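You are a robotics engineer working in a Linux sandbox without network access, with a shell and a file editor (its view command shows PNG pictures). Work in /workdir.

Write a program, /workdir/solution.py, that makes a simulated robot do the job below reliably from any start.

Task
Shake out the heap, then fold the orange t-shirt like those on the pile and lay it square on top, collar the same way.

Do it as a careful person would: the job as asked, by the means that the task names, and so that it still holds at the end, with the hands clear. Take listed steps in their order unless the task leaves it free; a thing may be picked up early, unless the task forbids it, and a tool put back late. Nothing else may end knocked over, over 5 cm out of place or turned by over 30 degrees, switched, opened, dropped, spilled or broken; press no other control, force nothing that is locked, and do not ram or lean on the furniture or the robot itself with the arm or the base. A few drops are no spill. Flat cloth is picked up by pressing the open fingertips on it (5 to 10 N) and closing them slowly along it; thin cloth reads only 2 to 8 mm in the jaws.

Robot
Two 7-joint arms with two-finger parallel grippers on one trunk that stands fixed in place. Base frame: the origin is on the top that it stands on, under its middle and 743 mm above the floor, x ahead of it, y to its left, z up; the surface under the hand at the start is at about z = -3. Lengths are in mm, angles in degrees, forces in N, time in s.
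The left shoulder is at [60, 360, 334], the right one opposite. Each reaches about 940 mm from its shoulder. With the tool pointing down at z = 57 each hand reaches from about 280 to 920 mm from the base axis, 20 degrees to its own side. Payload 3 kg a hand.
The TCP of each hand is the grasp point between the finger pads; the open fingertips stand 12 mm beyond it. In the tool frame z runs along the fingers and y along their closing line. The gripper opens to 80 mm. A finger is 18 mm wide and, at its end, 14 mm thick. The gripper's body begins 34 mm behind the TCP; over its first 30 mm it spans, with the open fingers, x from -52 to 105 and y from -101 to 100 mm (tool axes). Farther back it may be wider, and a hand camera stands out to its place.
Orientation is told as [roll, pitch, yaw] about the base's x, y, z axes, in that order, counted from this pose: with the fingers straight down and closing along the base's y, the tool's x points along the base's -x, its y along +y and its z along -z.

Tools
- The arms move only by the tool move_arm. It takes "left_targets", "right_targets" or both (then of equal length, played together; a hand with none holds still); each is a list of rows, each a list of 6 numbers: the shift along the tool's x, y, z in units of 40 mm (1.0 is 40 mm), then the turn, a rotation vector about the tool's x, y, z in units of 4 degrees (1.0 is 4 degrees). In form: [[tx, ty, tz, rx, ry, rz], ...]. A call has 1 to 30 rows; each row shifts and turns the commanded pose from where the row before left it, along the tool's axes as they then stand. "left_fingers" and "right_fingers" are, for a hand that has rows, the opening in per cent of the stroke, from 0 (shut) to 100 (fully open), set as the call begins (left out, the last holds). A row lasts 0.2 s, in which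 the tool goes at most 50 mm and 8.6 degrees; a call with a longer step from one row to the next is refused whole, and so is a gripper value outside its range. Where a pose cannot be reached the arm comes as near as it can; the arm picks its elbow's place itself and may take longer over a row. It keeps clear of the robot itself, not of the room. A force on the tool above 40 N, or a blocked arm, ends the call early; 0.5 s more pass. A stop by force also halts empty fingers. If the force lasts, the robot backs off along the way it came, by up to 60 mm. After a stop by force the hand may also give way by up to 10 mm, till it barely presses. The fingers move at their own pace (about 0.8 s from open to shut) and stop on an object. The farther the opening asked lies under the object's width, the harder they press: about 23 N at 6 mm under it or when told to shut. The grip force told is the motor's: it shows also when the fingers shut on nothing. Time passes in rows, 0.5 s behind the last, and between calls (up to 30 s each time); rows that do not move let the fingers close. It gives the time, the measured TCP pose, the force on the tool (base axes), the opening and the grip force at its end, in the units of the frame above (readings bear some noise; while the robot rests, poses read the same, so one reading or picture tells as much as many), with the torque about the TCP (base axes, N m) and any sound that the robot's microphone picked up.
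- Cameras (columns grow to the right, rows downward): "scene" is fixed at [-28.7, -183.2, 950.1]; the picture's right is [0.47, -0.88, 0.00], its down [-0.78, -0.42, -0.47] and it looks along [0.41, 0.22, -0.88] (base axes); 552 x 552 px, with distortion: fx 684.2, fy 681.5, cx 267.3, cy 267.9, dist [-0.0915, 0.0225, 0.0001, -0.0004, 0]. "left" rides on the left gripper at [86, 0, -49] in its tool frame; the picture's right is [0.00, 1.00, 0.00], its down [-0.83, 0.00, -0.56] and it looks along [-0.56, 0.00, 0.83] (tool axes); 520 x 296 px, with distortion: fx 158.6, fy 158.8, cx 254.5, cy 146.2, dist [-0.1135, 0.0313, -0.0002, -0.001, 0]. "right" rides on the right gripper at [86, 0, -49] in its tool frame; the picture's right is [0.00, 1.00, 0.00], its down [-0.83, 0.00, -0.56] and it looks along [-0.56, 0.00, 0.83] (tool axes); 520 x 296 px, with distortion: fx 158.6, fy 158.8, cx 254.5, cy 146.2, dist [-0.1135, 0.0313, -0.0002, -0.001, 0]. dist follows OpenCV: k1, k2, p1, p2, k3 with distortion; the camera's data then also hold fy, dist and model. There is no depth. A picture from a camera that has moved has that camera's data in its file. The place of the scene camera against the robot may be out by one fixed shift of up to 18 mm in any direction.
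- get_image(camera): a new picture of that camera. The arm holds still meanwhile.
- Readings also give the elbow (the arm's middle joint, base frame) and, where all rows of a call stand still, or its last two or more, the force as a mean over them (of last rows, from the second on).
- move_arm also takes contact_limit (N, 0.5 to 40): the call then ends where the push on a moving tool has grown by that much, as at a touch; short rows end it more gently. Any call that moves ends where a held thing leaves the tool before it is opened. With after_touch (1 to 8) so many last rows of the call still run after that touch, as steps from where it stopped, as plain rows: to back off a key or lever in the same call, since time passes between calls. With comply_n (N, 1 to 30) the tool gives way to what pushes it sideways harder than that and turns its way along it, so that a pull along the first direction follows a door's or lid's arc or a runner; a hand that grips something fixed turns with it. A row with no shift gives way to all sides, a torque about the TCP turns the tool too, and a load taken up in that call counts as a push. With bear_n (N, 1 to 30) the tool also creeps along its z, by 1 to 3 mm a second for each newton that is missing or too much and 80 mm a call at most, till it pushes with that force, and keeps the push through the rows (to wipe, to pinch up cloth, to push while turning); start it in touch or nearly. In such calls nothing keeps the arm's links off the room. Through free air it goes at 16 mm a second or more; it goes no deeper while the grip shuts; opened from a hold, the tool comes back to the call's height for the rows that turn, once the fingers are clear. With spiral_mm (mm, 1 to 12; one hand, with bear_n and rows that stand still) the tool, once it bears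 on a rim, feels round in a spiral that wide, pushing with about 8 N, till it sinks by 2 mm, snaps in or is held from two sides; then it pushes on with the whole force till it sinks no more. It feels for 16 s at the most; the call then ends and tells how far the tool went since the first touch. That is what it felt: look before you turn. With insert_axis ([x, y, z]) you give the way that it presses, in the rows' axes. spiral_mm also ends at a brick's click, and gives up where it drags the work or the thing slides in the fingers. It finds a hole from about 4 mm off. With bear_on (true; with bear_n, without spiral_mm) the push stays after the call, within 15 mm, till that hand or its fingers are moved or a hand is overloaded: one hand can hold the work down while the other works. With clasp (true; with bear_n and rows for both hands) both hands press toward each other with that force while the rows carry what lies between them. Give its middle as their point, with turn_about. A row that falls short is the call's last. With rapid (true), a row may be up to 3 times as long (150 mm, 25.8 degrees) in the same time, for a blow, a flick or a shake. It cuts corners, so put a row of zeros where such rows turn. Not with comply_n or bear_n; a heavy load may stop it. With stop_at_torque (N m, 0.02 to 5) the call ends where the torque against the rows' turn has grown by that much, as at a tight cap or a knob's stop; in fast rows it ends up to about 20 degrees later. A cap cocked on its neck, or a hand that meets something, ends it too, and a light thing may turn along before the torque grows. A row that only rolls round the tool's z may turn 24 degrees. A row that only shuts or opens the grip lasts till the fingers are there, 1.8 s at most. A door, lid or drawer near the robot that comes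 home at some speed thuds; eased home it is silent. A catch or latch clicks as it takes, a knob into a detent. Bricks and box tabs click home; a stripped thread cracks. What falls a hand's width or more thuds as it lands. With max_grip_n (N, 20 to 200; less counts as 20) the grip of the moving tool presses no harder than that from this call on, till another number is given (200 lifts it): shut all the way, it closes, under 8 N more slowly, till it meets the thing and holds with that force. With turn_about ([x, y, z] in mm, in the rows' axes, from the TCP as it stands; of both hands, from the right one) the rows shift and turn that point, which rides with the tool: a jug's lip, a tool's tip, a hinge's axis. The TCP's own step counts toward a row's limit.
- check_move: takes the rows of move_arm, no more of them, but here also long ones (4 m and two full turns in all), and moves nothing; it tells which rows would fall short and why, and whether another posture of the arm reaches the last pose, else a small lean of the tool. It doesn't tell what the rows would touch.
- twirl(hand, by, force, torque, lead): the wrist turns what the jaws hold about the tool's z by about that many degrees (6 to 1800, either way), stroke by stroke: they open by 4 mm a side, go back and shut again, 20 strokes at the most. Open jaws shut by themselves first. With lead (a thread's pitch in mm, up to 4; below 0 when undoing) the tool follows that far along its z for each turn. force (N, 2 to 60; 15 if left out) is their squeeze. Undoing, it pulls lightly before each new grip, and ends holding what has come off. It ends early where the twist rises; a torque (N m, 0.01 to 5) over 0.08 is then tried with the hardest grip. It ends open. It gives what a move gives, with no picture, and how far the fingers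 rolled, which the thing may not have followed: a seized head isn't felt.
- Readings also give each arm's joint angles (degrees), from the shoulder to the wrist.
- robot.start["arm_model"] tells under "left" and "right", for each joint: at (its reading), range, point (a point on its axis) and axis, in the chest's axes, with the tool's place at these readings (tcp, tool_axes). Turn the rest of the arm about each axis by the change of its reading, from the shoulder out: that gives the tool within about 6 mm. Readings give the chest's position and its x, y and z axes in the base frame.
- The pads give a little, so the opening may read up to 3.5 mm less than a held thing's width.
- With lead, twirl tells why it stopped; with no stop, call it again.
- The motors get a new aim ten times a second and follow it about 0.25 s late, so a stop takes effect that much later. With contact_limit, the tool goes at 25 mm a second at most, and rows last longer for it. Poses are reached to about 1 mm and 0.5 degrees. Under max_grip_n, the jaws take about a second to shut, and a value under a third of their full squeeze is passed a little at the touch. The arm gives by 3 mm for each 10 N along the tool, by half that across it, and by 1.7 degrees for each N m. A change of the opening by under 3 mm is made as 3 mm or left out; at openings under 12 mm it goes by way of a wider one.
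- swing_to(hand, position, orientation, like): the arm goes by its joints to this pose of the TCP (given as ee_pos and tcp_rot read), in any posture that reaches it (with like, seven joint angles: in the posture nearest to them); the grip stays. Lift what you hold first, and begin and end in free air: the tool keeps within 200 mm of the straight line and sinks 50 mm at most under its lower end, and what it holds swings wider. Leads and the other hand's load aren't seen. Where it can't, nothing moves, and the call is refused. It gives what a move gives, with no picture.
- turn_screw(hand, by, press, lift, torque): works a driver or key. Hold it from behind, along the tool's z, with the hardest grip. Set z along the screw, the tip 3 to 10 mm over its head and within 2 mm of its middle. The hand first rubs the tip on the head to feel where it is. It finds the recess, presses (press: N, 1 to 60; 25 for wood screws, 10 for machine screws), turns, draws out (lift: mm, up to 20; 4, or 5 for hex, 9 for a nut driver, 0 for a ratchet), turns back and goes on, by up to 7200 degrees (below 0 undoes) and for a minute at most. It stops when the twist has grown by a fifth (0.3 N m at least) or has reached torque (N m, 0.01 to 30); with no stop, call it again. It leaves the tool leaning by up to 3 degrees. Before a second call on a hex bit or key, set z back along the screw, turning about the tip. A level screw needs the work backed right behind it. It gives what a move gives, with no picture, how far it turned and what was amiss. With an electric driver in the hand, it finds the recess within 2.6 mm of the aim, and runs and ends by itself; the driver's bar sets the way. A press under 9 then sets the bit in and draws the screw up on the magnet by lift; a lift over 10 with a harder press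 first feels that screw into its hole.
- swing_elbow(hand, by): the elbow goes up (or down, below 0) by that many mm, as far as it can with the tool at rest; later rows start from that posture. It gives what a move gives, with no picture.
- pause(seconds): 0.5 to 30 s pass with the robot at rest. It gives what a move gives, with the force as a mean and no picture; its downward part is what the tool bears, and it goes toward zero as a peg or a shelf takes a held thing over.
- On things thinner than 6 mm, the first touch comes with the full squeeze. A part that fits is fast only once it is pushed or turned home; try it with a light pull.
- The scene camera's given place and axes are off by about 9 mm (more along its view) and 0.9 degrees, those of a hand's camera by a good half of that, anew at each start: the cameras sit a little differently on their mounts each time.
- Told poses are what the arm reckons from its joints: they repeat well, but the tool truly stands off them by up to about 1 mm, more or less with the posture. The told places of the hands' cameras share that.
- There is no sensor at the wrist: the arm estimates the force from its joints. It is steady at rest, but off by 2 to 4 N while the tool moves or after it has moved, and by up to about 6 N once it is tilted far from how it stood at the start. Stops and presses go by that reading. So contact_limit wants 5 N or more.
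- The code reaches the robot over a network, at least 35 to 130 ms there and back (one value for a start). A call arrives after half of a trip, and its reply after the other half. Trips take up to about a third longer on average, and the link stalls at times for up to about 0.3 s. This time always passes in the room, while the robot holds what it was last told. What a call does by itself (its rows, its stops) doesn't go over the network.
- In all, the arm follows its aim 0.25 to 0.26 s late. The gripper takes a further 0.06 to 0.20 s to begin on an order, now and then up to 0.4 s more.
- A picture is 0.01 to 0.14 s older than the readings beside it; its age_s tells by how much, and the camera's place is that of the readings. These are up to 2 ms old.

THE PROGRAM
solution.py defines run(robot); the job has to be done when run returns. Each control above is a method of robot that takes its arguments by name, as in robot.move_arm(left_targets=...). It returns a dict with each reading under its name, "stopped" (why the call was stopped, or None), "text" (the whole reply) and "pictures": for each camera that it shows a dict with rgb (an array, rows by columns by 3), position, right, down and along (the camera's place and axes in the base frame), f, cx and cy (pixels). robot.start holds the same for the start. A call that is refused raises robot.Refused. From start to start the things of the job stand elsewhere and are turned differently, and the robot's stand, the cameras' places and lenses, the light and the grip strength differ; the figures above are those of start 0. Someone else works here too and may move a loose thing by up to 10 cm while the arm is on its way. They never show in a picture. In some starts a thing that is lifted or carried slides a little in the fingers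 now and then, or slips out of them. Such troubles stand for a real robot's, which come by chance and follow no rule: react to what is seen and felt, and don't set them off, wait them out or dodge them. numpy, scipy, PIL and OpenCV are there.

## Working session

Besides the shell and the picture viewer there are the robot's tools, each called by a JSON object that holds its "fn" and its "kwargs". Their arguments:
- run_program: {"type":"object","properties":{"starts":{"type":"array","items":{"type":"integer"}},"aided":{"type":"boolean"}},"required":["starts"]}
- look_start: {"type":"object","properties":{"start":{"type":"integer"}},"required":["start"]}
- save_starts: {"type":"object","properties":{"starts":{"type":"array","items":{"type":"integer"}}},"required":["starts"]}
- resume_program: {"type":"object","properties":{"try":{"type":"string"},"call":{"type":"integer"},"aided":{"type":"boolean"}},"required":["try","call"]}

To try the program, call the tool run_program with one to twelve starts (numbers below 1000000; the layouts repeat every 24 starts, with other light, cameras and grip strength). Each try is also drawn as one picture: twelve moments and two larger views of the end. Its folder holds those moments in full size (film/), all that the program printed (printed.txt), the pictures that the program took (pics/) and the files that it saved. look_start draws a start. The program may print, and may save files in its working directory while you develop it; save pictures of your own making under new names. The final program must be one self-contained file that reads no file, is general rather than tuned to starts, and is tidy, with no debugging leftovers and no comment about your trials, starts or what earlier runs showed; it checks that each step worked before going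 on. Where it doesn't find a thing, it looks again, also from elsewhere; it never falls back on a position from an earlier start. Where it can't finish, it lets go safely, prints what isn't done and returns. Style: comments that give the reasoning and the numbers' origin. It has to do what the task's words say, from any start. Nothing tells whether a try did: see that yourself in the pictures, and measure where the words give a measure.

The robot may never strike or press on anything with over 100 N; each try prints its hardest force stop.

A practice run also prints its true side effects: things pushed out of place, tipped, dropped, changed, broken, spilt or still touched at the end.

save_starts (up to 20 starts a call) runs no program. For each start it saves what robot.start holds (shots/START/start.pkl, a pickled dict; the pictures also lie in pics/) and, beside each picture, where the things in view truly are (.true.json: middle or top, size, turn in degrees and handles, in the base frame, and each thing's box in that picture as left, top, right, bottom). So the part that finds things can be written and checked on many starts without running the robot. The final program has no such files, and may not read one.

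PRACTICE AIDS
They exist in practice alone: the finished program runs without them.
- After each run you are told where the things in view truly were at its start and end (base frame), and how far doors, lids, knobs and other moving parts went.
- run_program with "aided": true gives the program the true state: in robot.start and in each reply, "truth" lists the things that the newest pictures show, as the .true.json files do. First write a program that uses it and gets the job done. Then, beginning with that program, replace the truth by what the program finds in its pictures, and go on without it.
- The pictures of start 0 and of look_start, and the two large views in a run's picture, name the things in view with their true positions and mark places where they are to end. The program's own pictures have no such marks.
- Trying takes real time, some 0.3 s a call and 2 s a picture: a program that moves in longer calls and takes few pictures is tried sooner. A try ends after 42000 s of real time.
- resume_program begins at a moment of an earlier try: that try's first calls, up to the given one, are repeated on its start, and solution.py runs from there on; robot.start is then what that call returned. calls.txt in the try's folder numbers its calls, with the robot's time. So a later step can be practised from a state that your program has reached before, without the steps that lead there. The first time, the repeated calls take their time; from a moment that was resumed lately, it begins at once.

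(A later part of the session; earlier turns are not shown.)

```bash
cd /workdir && cat >> dev/fk.py <<'E'
def step(h,q,g,n=3):
    q=q.copy()
    for _ in range(n):
        P,A,T=fk(h,q); J=np.vstack([np.cross(A,P[7]-P[:7]).T/1000,A.T])
        q+=np.degrees(J.T@np.linalg.solve(J@J.T+1e-4*np.eye(6),np.append((g[:3]-P[7])/1000,Rotation.from_matrix(tool_axes(g)@T.T).as_rotvec())))
    return q
def real_shape(h,q):
    P,A,T=fk(h,q); e,w,s=P[3],P[4],SHOULDER[h]
    b=[(P[7]+T@x[:3],x[3]) for x in HAND_BALLS]+[(w+k*(e-w)+a*A[5],r) for k,a,r in FOREARM_BALLS]+[(e+k*(s-e)+a*A[3],r) for k,a,r in UPPER_ARM_BALLS]+[(s-230*UP,105)]
    return np.array([x[0] for x in b]),np.array([x[1] for x in b],float)
def stepped(ways):
    legs=np.array([np.diff(w,axis=0) for w in ways.values()]); L=np.maximum(norm(legs[...,:3]),7.5*norm(legs[...,3:])).max(0)+1e-6
    marks=np.concatenate([k+np.arange(1,n+1)/n for k,n in enumerate(np.ceil(L/(L.sum()/(30-len(L)))))]); return {h:along_way(w,marks) for h,w in ways.items()},marks-1
E
cat > dev/t43.py <<'E'
from fk import *
import sol
np.set_printoptions(precision=0,suppress=True,linewidth=200)
old=sol.elbow_and_wrist
def new(lam):
  def ew(hand,poses):
    along_tool, shoulder = tool_axes(poses)[..., 2], SHOULDER[hand]
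    flange = poses[..., :3] - HAND_LENGTH * along_tool
    inward = unit((shoulder - flange) * [1, 1, 0]); back=inward + 0.3 * UP
    for _ in range(3):
        wrist = flange + WRIST_OFFSET * unit(back - along_tool * (back * along_tool).sum(-1, keepdims=True))
        span, out = norm(wrist - shoulder)[..., None], unit(wrist - shoulder)
        foot = (span ** 2 + UPPER_ARM ** 2 - FOREARM ** 2) / (2 * span)
        rise = np.sqrt(np.maximum(UPPER_ARM ** 2 - foot ** 2, 0)); up=unit(UP - out * out[..., 2:])
        slope=np.arctan2(rise,span-foot)+np.radians(12.1)
        back=np.sin(slope)*up-np.cos(slope)*out+lam*inward
    return shoulder + foot * out + rise * up, wrist
  return ew
for f in sorted(glob.glob('/workdir/runs/043*/log.txt')):
    last={}
    for l in open(f):
        if m:=re.search(r'swing (left|right) \[([^\]]*)\] [\d.]+ \[([^\]]*)\] None',l): last[m[1]]=np.array(m[3].split(','),float)
        if 'CHECK' in l and (m:=re.search(r'\(row (\d+): ([^;]*); short by ([\d.]+)',l)):
            W={h:np.array(w) for h,w in eval(l[l.index("{'"):]).items()}
            if len(W)<2 or len(W['left'])!=11: continue
            S,marks=stepped({h:np.vstack([raised(w[0],110),w]) for h,w in W.items()}); r=int(m[1]); q=dict(last); g=[]
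            for k in range(r):
                q={h:step(h,q[h],S[h][k]) for h in HANDS}; sh=[real_shape(h,q[h]) for h in HANDS]; other='other' in m[2]
                g.append(gap(sh[0],sh[1] if other else (MAST_BALLS[:,:3],MAST_BALLS[:,3])))
            d=norm(sh[0][0][:,None]-sh[1][0])-sh[0][1][:,None]-sh[1][1]
            o=[]
            for fn in (old,new(.2)): sol.elbow_and_wrist=fn; o.append(clearances(part(S,slice(r-1,r)))[-1 if other else 1][0])
            print(f[-11:-8],'%.1f'%marks[r-1],m[2][-9:],m[3],'real',np.array(g[-2:]),min(g[:-1]).round(),np.int32(np.unravel_index(d.argmin(),d.shape)),'old/new',np.array(o),'sw',np.array([swivel(h,fk(h,q[h])[0]) for h in HANDS]),q['left'][4:],q['right'][4:])
E
python3 dev/t43.py
```

```text
347 3.2 other arm 32.0 real [-31. -75.] -73.0 [6 8] old/new [-73. -74.] sw [8. 7.] [-183.  -53.   65.] [  -2.   68. -155.]
347 3.6 other arm 70.0 real [  9. -52.] -88.0 [11  2] old/new [-64. -65.] sw [102.  -1.] [ -944.   527. -1073.] [  25.   56. -200.]
347 3.0 other arm 46.0 real [-19. -19.] -46.0 [8 4] old/new [11. 11.] sw [-5.  6.] [-134.  -67.  -14.] [  -0.   45. -140.]
347 3.3 other arm 48.0 real [-10. -27.] -51.0 [7 8] old/new [-26. -26.] sw [-56.   5.] [  56.   86. -120.] [   5.   52. -169.]
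347 4.0 other arm 135.0 real [-47. -22.] -47.0 [2 5] old/new [-22. -22.] sw [-39. -27.] [ 49.  94. -62.] [  93.    9. -211.]
347 4.0 other arm 60.0 real [  1. -51.] -49.0 [6 8] old/new [-20. -20.] sw [-90. -45.] [  73.  104. -103.] [  73.   64. -176.]
347 4.0 ot's body 99.0 real [-35. -15.] -35.0 [ 6 10] old/new [-2. -6.] sw [ -6. -23.] [ -8. 114.  35.] [ 19.  73. -17.]
347 4.4 other arm 17.0 real [-44. -36.] -51.0 [9 7] old/new [-40. -39.] sw [ 12. -53.] [ 39. 118. 100.] [ 47. 133. -34.]
347 3.2 other arm 37.0 real [-32. -53.] -51.0 [ 6 10] old/new [-43. -44.] sw [22.  5.] [-45. 107. -49.] [ -17.   34. -156.]
347 7.0 other arm 8.0 real [30. 26.] -67.0 [ 7 15] old/new [49. 30.] sw [ 23. -12.] [57. 68. 78.] [  45.   57. -220.]
347 3.4 other arm 79.0 real [-43. -38.] -47.0 [ 7 10] old/new [-39. -38.] sw [-5.  4.] [  8.  88. -96.] [  15.   60. -187.]
347 3.2 other arm 52.0 real [ 19. -77.] -47.0 [6 8] old/new [-70. -71.] sw [-18.  11.] [  19.   70. -109.] [   3.   66. -172.]
347 3.4 other arm 71.0 real [-60. -51.] -60.0 [ 7 10] old/new [-50. -50.] sw [-23.   8.] [ 19.  89. -97.] [   6.   66. -172.]
347 7.0 ot's body 22.0 real [24. 19.] -0.0 [ 7 15] old/new [19. 19.] sw [-26. -29.] [   81.   815. -1379.] [  38.   71. -221.]
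347 8.0 other arm 43.0 real [49. 38.] 35.0 [7 7] old/new [28. 12.] sw [ 15. -75.] [ 19.  84. -82.] [  75.   81. -105.]
347 8.0 other arm 35.0 real [36. 27.] 28.0 [7 7] old/new [18.  0.] sw [ 15. -53.] [ 18.  83. -82.] [65. 66. 70.]
347 8.0 other arm 34.0 real [37. 34.] 35.0 [7 7] old/new [26.  8.] sw [ 12. -61.] [21. 85. 99.] [69. 71. 68.]
347 8.5 other arm 9.0 real [56. 57.] 27.0 [ 6 16] old/new [40. 40.] sw [ 10. -72.] [  37.   74. -109.] [  75.   90. -107.]
347 8.0 other arm 31.0 real [44. 35.] 40.0 [ 6 16] old/new [36. 28.] sw [  0. -78.] [ 35.  86. -96.] [  79.   97. -108.]
347 9.0 other arm 7.0 real [36. 38.] 27.0 [ 6 16] old/new [43. 43.] sw [  6. -88.] [  44.   83. -118.] [  81.   99. -109.]
347 8.0 ot's body 10.0 real [ 26. -14.] 14.0 [ 6 17] old/new [35. 27.] sw [-14. -86.] [ 53. 102. -98.] [  88.  111. -117.]
352 5.0 other arm 59.0 real [46. -6.] -34.0 [ 2 16] old/new [-11. -13.] sw [  5. -79.] [  86.   36. -116.] [ 68. 145. -32.]
352 5.0 other arm 66.0 real [ 48. -18.] -2.0 [ 2 16] old/new [-14. -16.] sw [  6. -83.] [  96.   43. -127.] [ 72. 150. -32.]
352 5.8 other arm 8.0 real [-11. -23.] -11.0 [ 1 16] old/new [-19. -21.] sw [  8. -91.] [89. 34. 47.] [ 68. 141.  60.]
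352 5.8 other arm 8.0 real [-14. -25.] -14.0 [ 1 16] old/new [-23. -25.] sw [ 11. -88.] [85. 34. 48.] [ 70. 140.  59.]
374 5.0 other arm 49.0 real [27. 34.] -1.0 [ 2 16] old/new [39. 33.] sw [   2. -149.] [  80.   50. -110.] [  77.  174. -110.]
374 5.0 other arm 63.0 real [25. 34.] 25.0 [ 5 16] old/new [34. 24.] sw [   2. -154.] [  86.   55. -118.] [  55.  192. -146.]
374 5.5 other arm 52.0 real [44. 17.] -2.0 [ 1 16] old/new [16. 15.] sw [   5. -133.] [84. 50. 60.] [ 86. 173.  54.]
374 5.0 other arm 23.0 real [33. 39.] 29.0 [ 1 16] old/new [32. 32.] sw [   3. -137.] [84. 56. 62.] [ 71. 174.  35.]
374 5.0 other arm 33.0 real [35. 40.] -0.0 [ 2 16] old/new [41. 41.] sw [   1. -136.] [  81.   53. -113.] [ 72. 164.  45.]
374 8.0 other arm 22.0 real [32. 44.] -4.0 [ 6 17] old/new [44. 44.] sw [  18. -145.] [  49.   76. -125.] [129. 141.  72.]
374 5.0 other arm 24.0 real [20. 26.] 3.0 [ 2 16] old/new [29. 29.] sw [  -1. -152.] [  84.   48. -113.] [  29.  181. -168.]
374 5.0 other arm 39.0 real [33. 28.] 29.0 [ 2 16] old/new [32. 31.] sw [  -0. -142.] [  90.   50. -119.] [  37.  182. -160.]
374 5.3 other arm 38.0 real [45. 31.] 26.0 [ 5 16] old/new [17.  5.] sw [   4. -138.] [  85.   47. -121.] [  71.  191. -126.]
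374 5.0 other arm 36.0 real [42. 41.] 34.0 [ 3 16] old/new [34. 17.] sw [   4. -153.] [  81.   55. -120.] [  41.  195. -157.]
374 5.0 other arm 60.0 real [61. 44.] 18.0 [ 1 16] old/new [26. 24.] sw [   2. -130.] [85. 48. 65.] [ 67. 176.  35.]
374 5.0 other arm 53.0 real [55. 43.] 34.0 [ 4 16] old/new [31. 31.] sw [   3. -137.] [83. 55. 62.] [ 54. 180.  16.]
374 5.0 other arm 23.0 real [44. 44.] 16.0 [ 2 16] old/new [41. 41.] sw [  -1. -135.] [  82.   55. -115.] [  28.  174. -162.]
374 5.0 other arm 7.0 real [42. 40.] 27.0 [ 2 16] old/new [41. 40.] sw [  -1. -140.] [  84.   55. -116.] [  27.  179. -167.]
374 5.0 other arm 39.0 real [43. 43.] 17.0 [ 2 16] old/new [45. 25.] sw [   1. -133.] [  80.   53. -112.] [  82.  169. -103.]
374 5.0 other arm 54.0 real [32. 34.] 26.0 [ 5 16] old/new [35. 28.] sw [   2. -157.] [  85.   58. -118.] [  56.  193. -148.]
374 5.0 other arm 12.0 real [46. 43.] 30.0 [ 2 16] old/new [52. 39.] sw [  -2. -141.] [  80.   58. -109.] [ 55. 181.  11.]
374 5.0 other arm 13.0 real [37. 41.] 29.0 [ 2 16] old/new [46. 41.] sw [  -1. -143.] [  83.   60. -112.] [ 49. 183.   3.]
374 5.5 other arm 51.0 real [47. 17.] 2.0 [ 5 16] old/new [23. 22.] sw [   3. -155.] [  79.   57. -116.] [  47.  192. -164.]
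374 5.0 other arm 31.0 real [38. 47.] 29.0 [ 5 16] old/new [43. 38.] sw [   0. -150.] [  82.   62. -115.] [  35.  188. -172.]
374 5.0 other arm 23.0 real [50. 52.] 23.0 [ 2 16] old/new [51. 43.] sw [  -2. -136.] [  80.   54. -114.] [  26.  179. -169.]
374 5.0 other arm 24.0 real [42. 44.] 20.0 [ 2 16] old/new [45. 45.] sw [  -1. -144.] [  81.   57. -116.] [  24.  182. -175.]
378 7.5 ot's body 45.0 real [23. 54.] 23.0 [7 7] old/new [50. 47.] sw [ -0. -18.] [  66.   26. -179.] [  5.  22. 104.]
378 5.5 other arm 10.0 real [-3.  9.] -3.0 [ 0 16] old/new [-15. -16.] sw [  2. -76.] [ 112.    7. -215.] [ 39. 134. -96.]
378 7.7 ot's body 34.0 real [64. 44.] 17.0 [7 7] old/new [44. 44.] sw [  0. -22.] [  73.   32. -178.] [ 21.  23. -67.]
378 8.0 ot's body 37.0 real [45. 42.] 45.0 [0 3] old/new [42. 42.] sw [  2. -11.] [  74.   40. -187.] [ 41.  -7. -87.]
382 4.5 other arm 5.0 real [24. 31.] -23.0 [7 7] old/new [35. 38.] sw [-3.  1.] [29. 85. 82.] [-9. 94. 93.]
382 4.0 other arm 33.0 real [17. 31.] -15.0 [7 7] old/new [54. 59.] sw [-4. 17.] [38. 75. 56.] [-16.  91. 112.]
```

```bash
cd /workdir && cat > dev/t44.py <<'E'
from fk import *
o=[]
for f in sorted(glob.glob('/workdir/runs/04*/log.txt')):
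    for m in re.finditer(r'ELBOW (\w+) \[([^\]]*)\].*\n.* elbow \S+ \[([^\]]*)\]',open(f).read()):
        o.append(tuple(int(swivel(m[1],fk(m[1],np.array(x.split(','),float))[0])) for x in (m[2],m[3])))
print(len(o),sorted(set(o))[::2])
E
python3 dev/t44.py
```

```text
162 [(-110, -9), (-97, -10), (-89, -18), (-86, -25), (-86, -19), (-85, -18), (-84, -22), (-80, -20), (-78, -7), (-74, -57), (-71, -13), (-65, -19), (-60, -60), (-58, -11), (-57, -54), (-54, -15), (-50, -20), (-48, -18), (-48, -6), (-45, -15), (-44, -8), (-39, -39), (-35, -18), (-33, -8), (-32, -22), (-30, -7), (-26, -18), (-24, -15), (-22, -17), (-20, -10), (-17, -12), (-15, -15), (-14, -7), (-12, -12), (-10, -10), (10, 0), (11, 3), (14, 0), (14, 5), (16, 7), (17, 16), (19, 14), (22, 5), (23, 19), (25, 17), (26, 21), (27, 13), (28, 21), (31, 17), (32, 17), (32, 20), (34, 34), (36, 21), (37, 20), (40, 9), (40, 33), (46, 20), (48, 48), (54, 48), (57, 4), (59, 36), (63, 63), (68, 54), (78, 77), (79, 78), (82, 11), (96, 19)]
```

```bash
cd /workdir && cat > /tmp/e.py <<'E'
import sys; sys.path.insert(0,'/workdir/dev')
from ed import *
between(A,'def elbow_and_wrist','def arm_shape','''def elbow_and_wrist(hand, poses):
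    """Where they stand with the elbow up."""
    along_tool, shoulder = tool_axes(poses)[..., 2], SHOULDER[hand]
    flange = poses[..., :3] - HAND_LENGTH * along_tool
    inward = back = unit((shoulder - flange) * [1, 1, 0])
    for _ in range(3):        # the wrist is offset from the tool's axis toward the forearm
        wrist = flange + WRIST_OFFSET * unit(back - along_tool * (back * along_tool).sum(-1, keepdims=True))
        span, out = norm(wrist - shoulder)[..., None], unit(wrist - shoulder)
        foot = (span ** 2 + UPPER_ARM ** 2 - FOREARM ** 2) / (2 * span)
        up = unit(UP - out * out[..., 2:])
        elbow = shoulder + foot * out + np.sqrt(np.maximum(UPPER_ARM ** 2 - foot ** 2, 0)) * up
        back = unit(elbow + ELBOW_OFFSET * up - wrist) + 0.1 * inward
    return elbow, wrist


''')
sub(A,'''UPPER_ARM, FOREARM, WRIST_OFFSET, HAND_LENGTH = 327, 393, 88, 207     # from the arm model''','''UPPER_ARM, FOREARM, HAND_LENGTH, ELBOW_OFFSET, WRIST_OFFSET = 327, 393, 207, 82, 88       # from the arm model''')
between(A,'def tool_axes','def bearing','''def tool_axes(poses):
    """The tool's axes, as the columns of a matrix."""
    (cy, cp, cr), (sy, sp, sr) = heading(poses[..., 3:]).T
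    return np.array([[-cy * cp, -sy * cp, sp], [cy * sp * sr - sy * cr, sy * sp * sr + cy * cr, cp * sr],
                     [-cy * sp * cr - sy * sr, cy * sr - sy * sp * cr, -cp * cr]]).T


''')
between(A,'def posture','# ---------------------------------------------------------------- moving','''def posture(hand, goal):
    """The joint angles for a pose with the elbow up and the wrist not wound round."""
    elbow, wrist = elbow_and_wrist(hand, goal)
    toward, side, hand_link = bearing(hand, wrist), SIDE[hand], -tool_axes(goal)[:, 2]
    upper, fore, tool = (np.degrees(np.arctan2(link[:2] @ heading(toward), link[2]))
                         for link in (elbow - SHOULDER[hand], wrist - elbow, hand_link))
    upper, fore = upper - 14.6, fore % 360 + 12.1       # the elbow joint lies off both links' axes
    aside = np.degrees(np.arctan2(hand_link[:2] @ heading(toward + 90), max(np.sin(np.radians(fore - tool)), 0.4)))
    return np.array([-side * toward, upper, 0, fore - upper, side * aside, 180 + tool - fore,
                     side * wrist_turn(hand, goal, wrist) - 45]).tolist()


''')
E
python3 /tmp/e.py; bash dev/build.sh; cat > dev/t41.py <<'E'
from fk import *
np.set_printoptions(precision=0,suppress=True,linewidth=200)
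p=np.random.normal(size=(4,5,6))*50
print(abs(tool_axes(p)-(Rotation.from_euler("ZYX", p.reshape(-1, 6)[:, 3:], degrees=True).as_matrix()*[-1,1,-1]).reshape(4,5,3,3)).max())
rows=[]
for h,g,q in list(swings('/workdir/runs/04[23]*/log.txt'))+[x for x in plays('/workdir/runs/04[23]*/log.txt','carry|rehearse') if abs(x[1][4])<65]:
    like=np.array(posture(h,g)); P,A,T=fk(h,like); s=step(h,like,g,6); Q=fk(h,s)[0]
    rows.append([h=='left',g[4],g[5],like[4],s[4],like[5],s[2],norm(P[7]-g[:3]),*[norm(a-b) for a,b in zip(elbow_and_wrist(h,g),Q[3:5])]])
R=np.array(rows); print(np.percentile(abs(R[:,6:]),[50,90,99],axis=0)); print(R[np.argsort(-abs(R[:,3]))][:300:25])
E
python3 dev/t41.py
```

```text
3.3306690738754696e-16
[[ 0.  2.  0.  1.]
 [ 1. 15.  2.  7.]
 [17. 89. 20. 21.]]
[[  1.  58. -31.  65.  82.   6.  19. 195.  26.  14.]
 [  0. -23.  27.  51.  52.  19.   7.  64.  15.   9.]
 [  1. -22.  22.  41.  58.  11.  -3.  52.   3.  23.]
 [  1.  37.   4.  37.  39.  50.   4.  37.   5.   2.]
 [  1. -21. -27.  33.  38.  52.   0.  32.   2.   9.]
 [  0.  62. -47. -31. -37.  94.  -2.  32.   4.   7.]
 [  1.  31.  -2.  30.  33.  57.  -1.  22.   1.   4.]
 [  0. -13.  -4. -27. -33.  17.  -3.  23.   3.  14.]
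 [  1. -14.   4.  26.  26.  30.   1.  16.   1.   8.]
 [  1. -13.   4.  25.  25.  30.   1.  15.   1.   7.]
 [  1. -13.   4.  25.  24.  31.   1.  14.   1.   7.]
 [  1. -13.   4.  24.  23.  33.   1.  13.   1.   6.]]
```

```bash
cd /workdir && wc -l src/*.py && cat src/10_base.py src/20_arms.py
```

```text
   135 src/10_base.py
   341 src/20_arms.py
   229 src/30_vision.py
   196 src/35_shirt.py
    57 src/37_relief.py
   568 src/40_plan.py
   523 src/50_job.py
  2049 total
"""Shake out a crumpled t-shirt, fold it like those on the pile and lay it on top.

Lengths are in mm, angles in degrees, forces in N; places are in the base frame.
"""
import contextlib
import functools
import itertools

import cv2
import numpy as np
from scipy import ndimage, optimize
from scipy.sparse import csgraph
from scipy.spatial.transform import Rotation

HANDS = ("left", "right")
SIDE = {"left": 1, "right": -1}
OTHER = {"left": "right", "right": "left"}


class Trouble(Exception):
    """A step did not work; the job looks at the shirt again and goes on from there."""


# ---------------------------------------------------------------- plane geometry

def norm(v):
    return np.linalg.norm(v, axis=-1)


def unit(v):
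    v = np.asarray(v, float)
    return v / np.maximum(norm(v), 1e-9)[..., None]


def heading(angle):
    return np.stack([np.cos(np.radians(angle)), np.sin(np.radians(angle))], -1)


def angle_of(v):
    return np.degrees(np.arctan2(v[..., 1], v[..., 0]))


def wrap(angle):
    return (angle + 180) % 360 - 180


def left_of(v):
    return np.stack([-v[..., 1], v[..., 0]], -1)


def box(x0, x1, y0, y1):
    return np.array([[x0, y0], [x1, y0], [x1, y1], [x0, y1]], float)


def outline_points(polygon, spacing):
    """Points at even spacing round a closed polygon."""
    ring = np.vstack([polygon, polygon[:1]])
    run = np.concatenate([[0], np.cumsum(norm(np.diff(ring, axis=0)))])
    marks = np.arange(0, run[-1], spacing)
    return np.stack([np.interp(marks, run, ring[:, k]) for k in (0, 1)], -1)


class Frame:
    """A place and heading on the table. For a shirt, x runs from hem to collar."""

    def __init__(self, origin, angle):
        self.origin, self.angle = np.array(origin, float), float(angle)
        self.x = heading(angle)
        self.y = left_of(self.x)

    def to_base(self, local):
        return self.origin + np.asarray(local, float) @ np.array([self.x, self.y])

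    def to_local(self, xy):
        return (np.asarray(xy, float) - self.origin) @ np.array([self.x, self.y]).T

    def moved(self, local, turn=0):
        return Frame(self.to_base(local), self.angle + turn)

    def offset_of(self, other):
        """The move that takes this frame to another."""
        return self.to_local(other.origin), wrap(other.angle - self.angle)

    @property
    def place(self):
        return np.append(self.origin, self.angle)

    @classmethod
    def at(cls, place):
        return cls(place[:2], place[2])


class Grid:
    """A square top-down map; rows run along the base's x, columns along its y."""

    def __init__(self, centre, reach, cell):
        self.cell = cell
        self.corner = np.asarray(centre, float) - reach
        self.shape = (int(2 * reach / cell) + 1,) * 2
        self.xy = self.corner + cell * np.moveaxis(np.indices(self.shape), 0, -1)

    def index(self, xy):
        return (np.asarray(xy, float) - self.corner) / self.cell

    def sample(self, values, xy):
        where = np.moveaxis(self.index(np.atleast_2d(xy)), -1, 0)
        return ndimage.map_coordinates(values, where, order=1, mode="nearest", output=float)

    def fill(self, *polygons):
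        mask = np.zeros(self.shape, np.uint8)
        for polygon in polygons:
            cv2.fillPoly(mask, [np.int32(self.index(polygon)[:, ::-1] * 16)], 1, shift=4)
        return mask > 0

    def depth_in(self, mask):
        """Distance to the mask's edge: positive inside it, negative outside."""
        inside, outside = (cv2.distanceTransform(np.uint8(m), cv2.DIST_L2, 5).clip(0, 9999) for m in (mask, ~mask))
        return np.where(mask, inside - 0.5, 0.5 - outside) * self.cell

    def outline(self, mask):
        rings = cv2.findContours(np.uint8(mask), cv2.RETR_EXTERNAL, cv2.CHAIN_APPROX_NONE)[0]
        return self.corner + self.cell * max(rings, key=cv2.contourArea)[:, 0, ::-1]


def largest_part(mask):
    labels, count = ndimage.label(mask)
    return labels == 1 + np.bincount(labels.ravel())[1:].argmax() if count else mask


def opened(mask, size):
    """The mask without what is thinner than size cells."""
    disc = cv2.getStructuringElement(cv2.MORPH_ELLIPSE, (size, size))
    return cv2.morphologyEx(np.uint8(mask), cv2.MORPH_OPEN, disc) > 0


# ---------------------------------------------------------------- the arms' shape and reach

# A pose is [x, y, z, yaw, pitch, roll] of the TCP. At yaw 0 the fingers close along y and the
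# camera is on the -x side; a positive pitch leans the hand away from its camera. A way is an
# array of poses, and "ways" holds one for each hand that moves.
SHOULDER = {hand: np.array([60.0, 360 * SIDE[hand], 334]) for hand in HANDS}
UPPER_ARM, FOREARM, HAND_LENGTH, ELBOW_OFFSET, WRIST_OFFSET = 327, 393, 207, 82, 88       # from the arm model
WRIST_SPAN = (225, 716)           # shoulder to wrist, with the elbow at the ends of its range
JOINT_RANGE = 164                 # of the first and the last joint, either way from its middle
FINGERTIP = 12                    # beyond the TCP
STROKE = 80
EDGE_TILT = 4.5                   # sets one open fingertip lower by the cloth's thickness
UP = np.array([0, 0, 1.0])

# Balls [x, y, z, radius] that cover a hand (tool frame) and the mast between the arms, and balls
# [share of the link, offset along the joint's axis, radius] for the arm's links. They are fitted
# to where check_move says that the arms meet, and agree with it to about 20 mm.
HAND_BALLS = np.array([[0, 0, -5, 25], [0, -75, -65, 31], [0, 75, -65, 31], [70, 0, -60, 32],
                       [0, -45, -135, 38], [0, 45, -135, 38], [0, 0, -220, 48]], float)
MAST_BALLS = np.array([[0, 0, 25, 45], [30, 0, 100, 22], [-25, 0, 100, 22], [-80, 0, 100, 22]]
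                      + [[-0.2 * (z - 110), 0, z, 20] for z in range(170, 900, 50)], float)
FOREARM_BALLS = ((0, -100, 42), (0, 100, 42), (0.25, -60, 45), (0.25, 60, 45), (0.6, 0, 55))
UPPER_ARM_BALLS = ((0, -90, 52), (0, 90, 52), (0.5, 0, 55), (1, -60, 78), (1, 60, 78))
HAND_CORNERS = np.array([[*xy, -34] for xy in [*box(-32, 32, -100, 100), (105, 0), (-52, 0)]])


def pose(xy, z, yaw, pitch=0, roll=0):
    xy = np.asarray(xy, float)
    return np.stack(np.broadcast_arrays(xy[..., 0], xy[..., 1], z, yaw, pitch, roll), -1)


def raised(poses, by):
    return poses + np.array([0, 0, by, 0, 0, 0])


def part(ways, poses):
    return {hand: way[poses] for hand, way in ways.items()}


def along_way(way, marks):
    """The poses at fractional places in a way."""
    count = way.shape[-2]
    return np.transpose([np.interp(marks, range(count), own) for own in np.eye(count)]) @ way


def tool_axes(poses):
    """The tool's axes, as the columns of a matrix."""
    (cy, cp, cr), (sy, sp, sr) = heading(poses[..., 3:]).T
    return np.array([[-cy * cp, -sy * cp, sp], [cy * sp * sr - sy * cr, sy * sp * sr + cy * cr, cp * sr],
                     [-cy * sp * cr - sy * sr, cy * sr - sy * sp * cr, -cp * cr]]).T


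def bearing(hand, poses):
    return angle_of(poses[..., :2] - SHOULDER[hand][:2])


def wrist_turn(hand, poses, wrist):
    """How far the last joint stands from the middle of its range, which is at -45."""
    upright = poses[..., 3] - bearing(hand, wrist) + 45 * SIDE[hand]
    to_wrist = angle_of(np.einsum("...i,...ij->...j", wrist - poses[..., :3], tool_axes(poses)))
    return upright + wrap(to_wrist + 45 * SIDE[hand] - upright)


def unwound(hand, way):
    """The way with whole turns taken off its yaw, so that it begins in the wrist's range."""
    way = np.array(way, float, ndmin=2)
    first = way[..., :1, :]
    way[..., 3] -= 360 * np.round(wrist_turn(hand, first, elbow_and_wrist(hand, first)[1]) / 360)
    return way


def turned_round(way):
    """The same grips with the camera on the hand's other side."""
    return way * [1, 1, 1, 1, -1, -1] + [0, 0, 0, 180, 0, 0]


def leaned(hand, way):
    """The way with the hand leant where upright it would barely reach."""
    height = way[..., 2] + HAND_LENGTH - SHOULDER[hand][2]
    near = np.sqrt(np.maximum((WRIST_SPAN[0] + 22) ** 2 - np.maximum(height, 0) ** 2, 0))
    far = np.sqrt(np.maximum((WRIST_SPAN[1] - 25) ** 2 - height ** 2, 0))
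    outward = heading(way[..., 3] - bearing(hand, way))       # how pitch and roll move the wrist
    # The camera and the hand's body keep off the table, and a pinch needs both fingertips down.
    roll = np.interp(way[..., 2], (20, 25, 60), (EDGE_TILT, 16, 28))
    way = way.copy()
    for axis, limits in enumerate(((-14, 25), (-roll, roll))):
        radius = (norm(way[..., :2] - SHOULDER[hand][:2]) - WRIST_OFFSET
                  + HAND_LENGTH * (np.radians(way[..., 4:]) * outward).sum(-1))
        lean = np.degrees((np.clip(radius, near, far) - radius) / HAND_LENGTH)
        way[..., 4 + axis] = np.clip(
            way[..., 4 + axis] + lean * outward[..., axis] / np.maximum(outward[..., axis] ** 2, 0.3), *limits)
    return way


def through_gap(hand, way):
    """The way with the wrist kept before the mast, where the hand goes past it on the other arm's side."""
    back = (70, -150 * SIDE[hand]) - way[:, :2]
    x, y = (np.minimum(norm(back) / HAND_LENGTH, 0.9)[:, None] * heading(angle_of(back) - way[:, 3])).T
    lean = np.degrees([np.arctan2(x, np.sqrt(1 - x * x - y * y)), -np.arcsin(y)])
    return np.where(back[:, :1] > 0, pose(way[:, :2], way[:, 2], way[:, 3], *lean), leaned(hand, way))


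def elbow_and_wrist(hand, poses):
    """Where they stand with the elbow up."""
    along_tool, shoulder = tool_axes(poses)[..., 2], SHOULDER[hand]
    flange = poses[..., :3] - HAND_LENGTH * along_tool
    inward = back = unit((shoulder - flange) * [1, 1, 0])
    for _ in range(3):        # the wrist is offset from the tool's axis toward the forearm
        wrist = flange + WRIST_OFFSET * unit(back - along_tool * (back * along_tool).sum(-1, keepdims=True))
        span, out = norm(wrist - shoulder)[..., None], unit(wrist - shoulder)
        foot = (span ** 2 + UPPER_ARM ** 2 - FOREARM ** 2) / (2 * span)
        up = unit(UP - out * out[..., 2:])
        elbow = shoulder + foot * out + np.sqrt(np.maximum(UPPER_ARM ** 2 - foot ** 2, 0)) * up
        back = unit(elbow + ELBOW_OFFSET * up - wrist) + 0.1 * inward
    return elbow, wrist


def arm_shape(hand, poses):
    """Balls that cover the arm, and how far it is from its joints' ends."""
    axes, shoulder = tool_axes(poses), SHOULDER[hand]
    elbow, wrist = elbow_and_wrist(hand, poses)
    balls = [(poses[..., :3] + axes @ ball[:3], ball[3]) for ball in HAND_BALLS]
    wrist_axis = unit(np.cross(axes[..., 2], wrist - poses[..., :3]))
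    elbow_axis = unit(np.cross(UP, wrist - shoulder))
    balls += [(wrist + share * (elbow - wrist) + aside * wrist_axis, r) for share, aside, r in FOREARM_BALLS]
    balls += [(elbow + share * (shoulder - elbow) + aside * elbow_axis, r) for share, aside, r in UPPER_ARM_BALLS]
    balls.append((np.broadcast_to(shoulder - 230 * UP, elbow.shape), 105))
    turn = np.maximum(abs(wrist_turn(hand, poses, wrist)), abs(bearing(hand, wrist)))
    # A hand that is low has to come down past the shoulder's height, where the span is least.
    least_span = norm(np.maximum(wrist - shoulder, [-np.inf, -np.inf, 0]))
    slack = np.min([least_span - WRIST_SPAN[0], WRIST_SPAN[1] - norm(wrist - shoulder),
                    norm((wrist - shoulder)[..., :2]) - 80,         # over the shoulder, the arm would spin
                    4 * (JOINT_RANGE - 3 - turn)], axis=0)          # a degree counts as 4 mm
    return (np.stack([b[0] for b in balls], -2), np.array([b[1] for b in balls])), slack


def gap(first, second):
    """The least distance between two sets of balls."""
    a, b = np.float32(first[0]), np.float32(second[0])
    squares = (a * a).sum(-1)[..., None] + (b * b).sum(-1)[..., None, :] - 2 * a @ np.swapaxes(b, -1, -2)
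    return (np.sqrt(np.abs(squares)) - np.float32(first[1][:, None] + second[1])).min((-1, -2))


def own_clearances(shape, slack):
    """How far one arm keeps from its joints' ends, the mast and its own shoulder."""
    at, radii = shape
    return [slack, gap(shape, (MAST_BALLS[:, :3], MAST_BALLS[:, 3])),
            gap((at[..., :7, :], radii[:7]), (at[..., -4:, :], radii[-4:]))]


def clearances(ways):
    """All clearances of the arms, pose by pose; a hand that has no way is parked."""
    left, right = (arm_shape(hand, ways.get(hand, PARKED[hand][None])) for hand in HANDS)
    return own_clearances(*left) + own_clearances(*right) + [gap(left[0], right[0])]


def least(rooms):
    """The least of several clearances all along a way."""
    return functools.reduce(np.minimum, rooms).min(-1)


def underside(poses):
    """The lowest corners of a hand's body and camera."""
    return poses[..., None, :3] + HAND_CORNERS @ np.swapaxes(tool_axes(poses), -1, -2)


def tip_depth(poses, opening):
    """How far the lowest corner of the fingertips is below the TCP."""
    return abs(tool_axes(poses)[..., 2, :]) @ (9, opening / 2 + 14, FINGERTIP)


def posture(hand, goal):
    """The joint angles for a pose with the elbow up and the wrist not wound round."""
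    elbow, wrist = elbow_and_wrist(hand, goal)
    toward, side, hand_link = bearing(hand, wrist), SIDE[hand], -tool_axes(goal)[:, 2]
    upper, fore, tool = (np.degrees(np.arctan2(link[:2] @ heading(toward), link[2]))
                         for link in (elbow - SHOULDER[hand], wrist - elbow, hand_link))
    upper, fore = upper - 14.6, fore % 360 + 12.1       # the elbow joint lies off both links' axes
    aside = np.degrees(np.arctan2(hand_link[:2] @ heading(toward + 90), max(np.sin(np.radians(fore - tool)), 0.4)))
    return np.array([-side * toward, upper, 0, fore - upper, side * aside, 180 + tool - fore,
                     side * wrist_turn(hand, goal, wrist) - 45]).tolist()


# ---------------------------------------------------------------- moving

PARKED = {hand: pose((400, 480 * SIDE[hand]), 400, 0) for hand in HANDS}
IN_GAP = {hand: pose((50, 150 * SIDE[hand]), 480, -87 * SIDE[hand]) for hand in HANDS}
ROW_TIME = 0.2
BRISK, CALM, GENTLE, CREEP = 235, 150, 80, 8      # speeds in mm/s
EMPTY_JAWS = 0.35                 # a single ply of the cloth reads twice this


def swung_aside(hand, at):
    """A pose a little higher and farther round the shoulder, away from the other arm."""
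    shoulder, turn = SHOULDER[hand][:2], 22 * SIDE[hand]
    return pose(Frame(shoulder, turn).to_base(at[:2] - shoulder), max(at[2], 180), at[3] + turn, *at[4:])


def swing_costs(hand, stops):
    """The costs of a hand's swings between its stops, as [from, to, the other hand's stop].

    The robot's own way round an obstacle grazes it, so swings that pass near anything are dear.
    """
    own, shoulder = stops[hand], SHOULDER[hand][:2]
    polar = np.column_stack([norm(own[:, :2] - shoulder), bearing(hand, own), own[:, 2:]])
    ways = polar[:, None, None] + np.linspace(0, 1, 16)[:, None] * (polar - polar[:, None])[:, :, None]
    ways[..., :2] = shoulder + ways[..., :1] * heading(ways[..., 1])
    shape, slack = arm_shape(hand, ways[:, :, None])
    _, from_mast, _ = own_clearances(shape, slack)
    room = np.minimum(gap(shape, arm_shape(OTHER[hand], stops[OTHER[hand]][:, None])[0]), from_mast + 30)
    lengths = norm(np.diff(ways, axis=2)).sum(-1, keepdims=True)
    return np.minimum(lengths / 20, 1) + (lengths + 1) / 1000 * (1 + (np.maximum(70 - room, 0) / 12) ** 4).mean(-1)


class Arms:
    """Both arms, moved through poses in the base frame."""

    def __init__(self, robot):
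        self.robot, self.reading = robot, robot.start

    def pose(self, hand):
        return unwound(hand, [*self.reading[hand + "_ee_pos"], *self.reading[hand + "_tcp_rot"][::-1]])[0]

    def force(self, hand):
        return np.array(self.reading[hand + "_contact_force"])

    def opening(self, hand):
        return self.reading[hand + "_gripper_width"]

    def rows(self, hand, way):
        """The tool's own steps that lead from where it is through these poses."""
        way = np.vstack([self.pose(hand), way])
        axes = tool_axes(way)
        shifts = np.einsum("nij,ni->nj", axes[:-1], np.diff(way[:, :3], axis=0))
        turns = Rotation.from_matrix(np.swapaxes(axes[:-1], 1, 2) @ axes[1:]).as_rotvec(degrees=True)
        return np.hstack([shifts / 40, turns / 4]).round(5).tolist()

    def play(self, rows, opening=None, **options):
        """Run rows. Gives the reason of a stop, if contact_limit asks for one."""
        call = {hand + "_targets": steps for hand, steps in rows.items()}
        if opening is not None:
            call.update({hand + "_fingers": 100 * opening / STROKE for hand in rows})
        try:
            self.reading = self.robot.move_arm(**call, **options)
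        except self.robot.Refused as refusal:
            raise Trouble(f"a move was refused: {refusal}")
        if self.reading["stopped"] and "contact_limit" not in options:
            raise Trouble(self.reading["stopped"])
        return self.reading["stopped"]

    def stay(self, hands, opening=None, **options):
        """Come to rest, or let the fingers go to an opening."""
        self.play({hand: [[0] * 6] for hand in hands}, opening, **options)

    def in_steps(self, ways, speeds=None):
        """A pose for each row, going straight from pose to pose; without speeds, 30 at most."""
        ways = {hand: np.vstack([self.pose(hand), way]) for hand, way in ways.items()}
        for way in ways.values():
            way[0, 3] = way[1, 3] + wrap(way[0, 3] - way[1, 3])
        legs = np.array([np.diff(way, axis=0) for way in ways.values()])
        # A row may turn by a degree for each 7.5 mm that it may go.
        lengths = np.maximum(norm(legs[..., :3]), 7.5 * norm(legs[..., 3:])).max(0) + 1e-6
        strides = lengths.sum() / (30 - len(lengths)) if speeds is None else ROW_TIME * np.asarray(speeds)
        marks = np.concatenate([leg + np.arange(1, n + 1) / n for leg, n in enumerate(np.ceil(lengths / strides))])
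        return {hand: along_way(way, marks) for hand, way in ways.items()}

    def follow(self, ways, speeds=BRISK, opening=None, **options):
        """Go through the ways' poses, all hands in step, with a speed for each leg or for all."""
        ways, setbacks = self.in_steps(ways, speeds), 0
        while rows := {hand: self.rows(hand, way[:30]) for hand, way in ways.items() if len(way)}:
            if stop := self.play(rows, opening, **options):
                return stop
            off = np.max([norm(way[:30, :3] - self.pose(hand)[:3]) for hand, way in ways.items()], axis=0)
            if off[-1] < 20:
                ways = part(ways, slice(30, None))
            elif (setbacks := setbacks + 1) > 3:
                raise Trouble("a hand fell short of its aim")
            else:
                log('SETBACK', self.reading.get('text', '').split('reach')[-1][:200])
                self.raise_elbows(ways)
                ways = self.in_steps(part(ways, slice(min(off.argmin() + 2, len(off) - 1), None)), np.min(speeds))

    def can_follow(self, ways):
        try:
            reply = self.robot.check_move(**{hand + "_targets": self.rows(hand, way)
                                             for hand, way in self.in_steps(ways).items()})
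        except self.robot.Refused:
            return False
        return reply["text"].startswith("every row is in reach")

    def rise(self, hands, height):
        """Lift the hands straight to a height, or as near to it as they come."""
        with contextlib.suppress(Trouble):
            self.follow({hand: raised(self.pose(hand), max(height - self.pose(hand)[2], 0)) for hand in hands}, CALM)

    def touch(self, goals):
        """Lower each hand toward its pose till it barely presses on something."""
        while goals and (stop := self.follow(goals, CREEP, contact_limit=6)):
            goals = {hand: goal for hand, goal in goals.items() if f"({OTHER[hand]} hand)" in stop}

    def swing(self, hand, goal):
        try:
            self.reading = self.robot.swing_to(hand=hand, position=goal[:3].tolist(), like=posture(hand, goal),
                                               orientation=wrap(goal[:2:-1]).tolist())
        except self.robot.Refused as refusal:
            log('SWING', hand, goal, refusal)
            return False
        log('swing', hand, goal, self.reading['t'], self.reading[hand + '_joint angles'], self.reading['stopped'])
        if self.reading["stopped"]:
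            raise Trouble(self.reading["stopped"])
        return True

    def travel(self, goals):
        """Swing the empty hands to these poses, one at a time and well clear of each other."""
        stops = {}
        for hand in HANDS:
            ends = self.pose(hand), unwound(hand, goals.get(hand, PARKED[hand]))[0]
            stops[hand] = np.array([*ends, *(swung_aside(hand, end) for end in ends), PARKED[hand], IN_GAP[hand]])
        # A state is 6 times the left hand's stop plus the right one's: they go from 0 to 7.
        costs = (np.einsum("acb,bd->abcd", swing_costs("left", stops), np.eye(6))
                 + np.einsum("bda,ac->abcd", swing_costs("right", stops), np.eye(6))).reshape(36, 36)
        state, refusals = 0, 0
        while state != 7:
            following = csgraph.dijkstra(costs.T.copy(), indices=7, return_predecessors=True)[1][state]
            hand, stop = ("left", following // 6) if following % 6 == state % 6 else ("right", following % 6)
            if norm(self.pose(hand) - stops[hand][stop]) < 5 or self.swing(hand, stops[hand][stop]):
                state = following
            elif (refusals := refusals + 1) > 2:
                raise Trouble("the arms are in each other's way")
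            else:
                costs[state, following] = 0

    def raise_elbows(self, hands):
        """An elbow that has drifted to the side would drift on, and run into the mast or a joint's end."""
        for hand in hands:
            if self.reading[hand + "_elbow"][2] < elbow_and_wrist(hand, self.pose(hand))[0][2] - 4:
                log('ELBOW', hand, self.reading[hand + '_joint angles'], self.reading[hand + '_elbow'], elbow_and_wrist(hand, self.pose(hand))[0], self.pose(hand))
                with contextlib.suppress(self.robot.Refused):
                    self.reading = self.robot.swing_elbow(hand=hand, by=300)
                log('elbow', self.reading['t'], self.reading[hand + '_joint angles'], self.reading[hand + '_elbow'], self.pose(hand), self.reading['stopped'])
```

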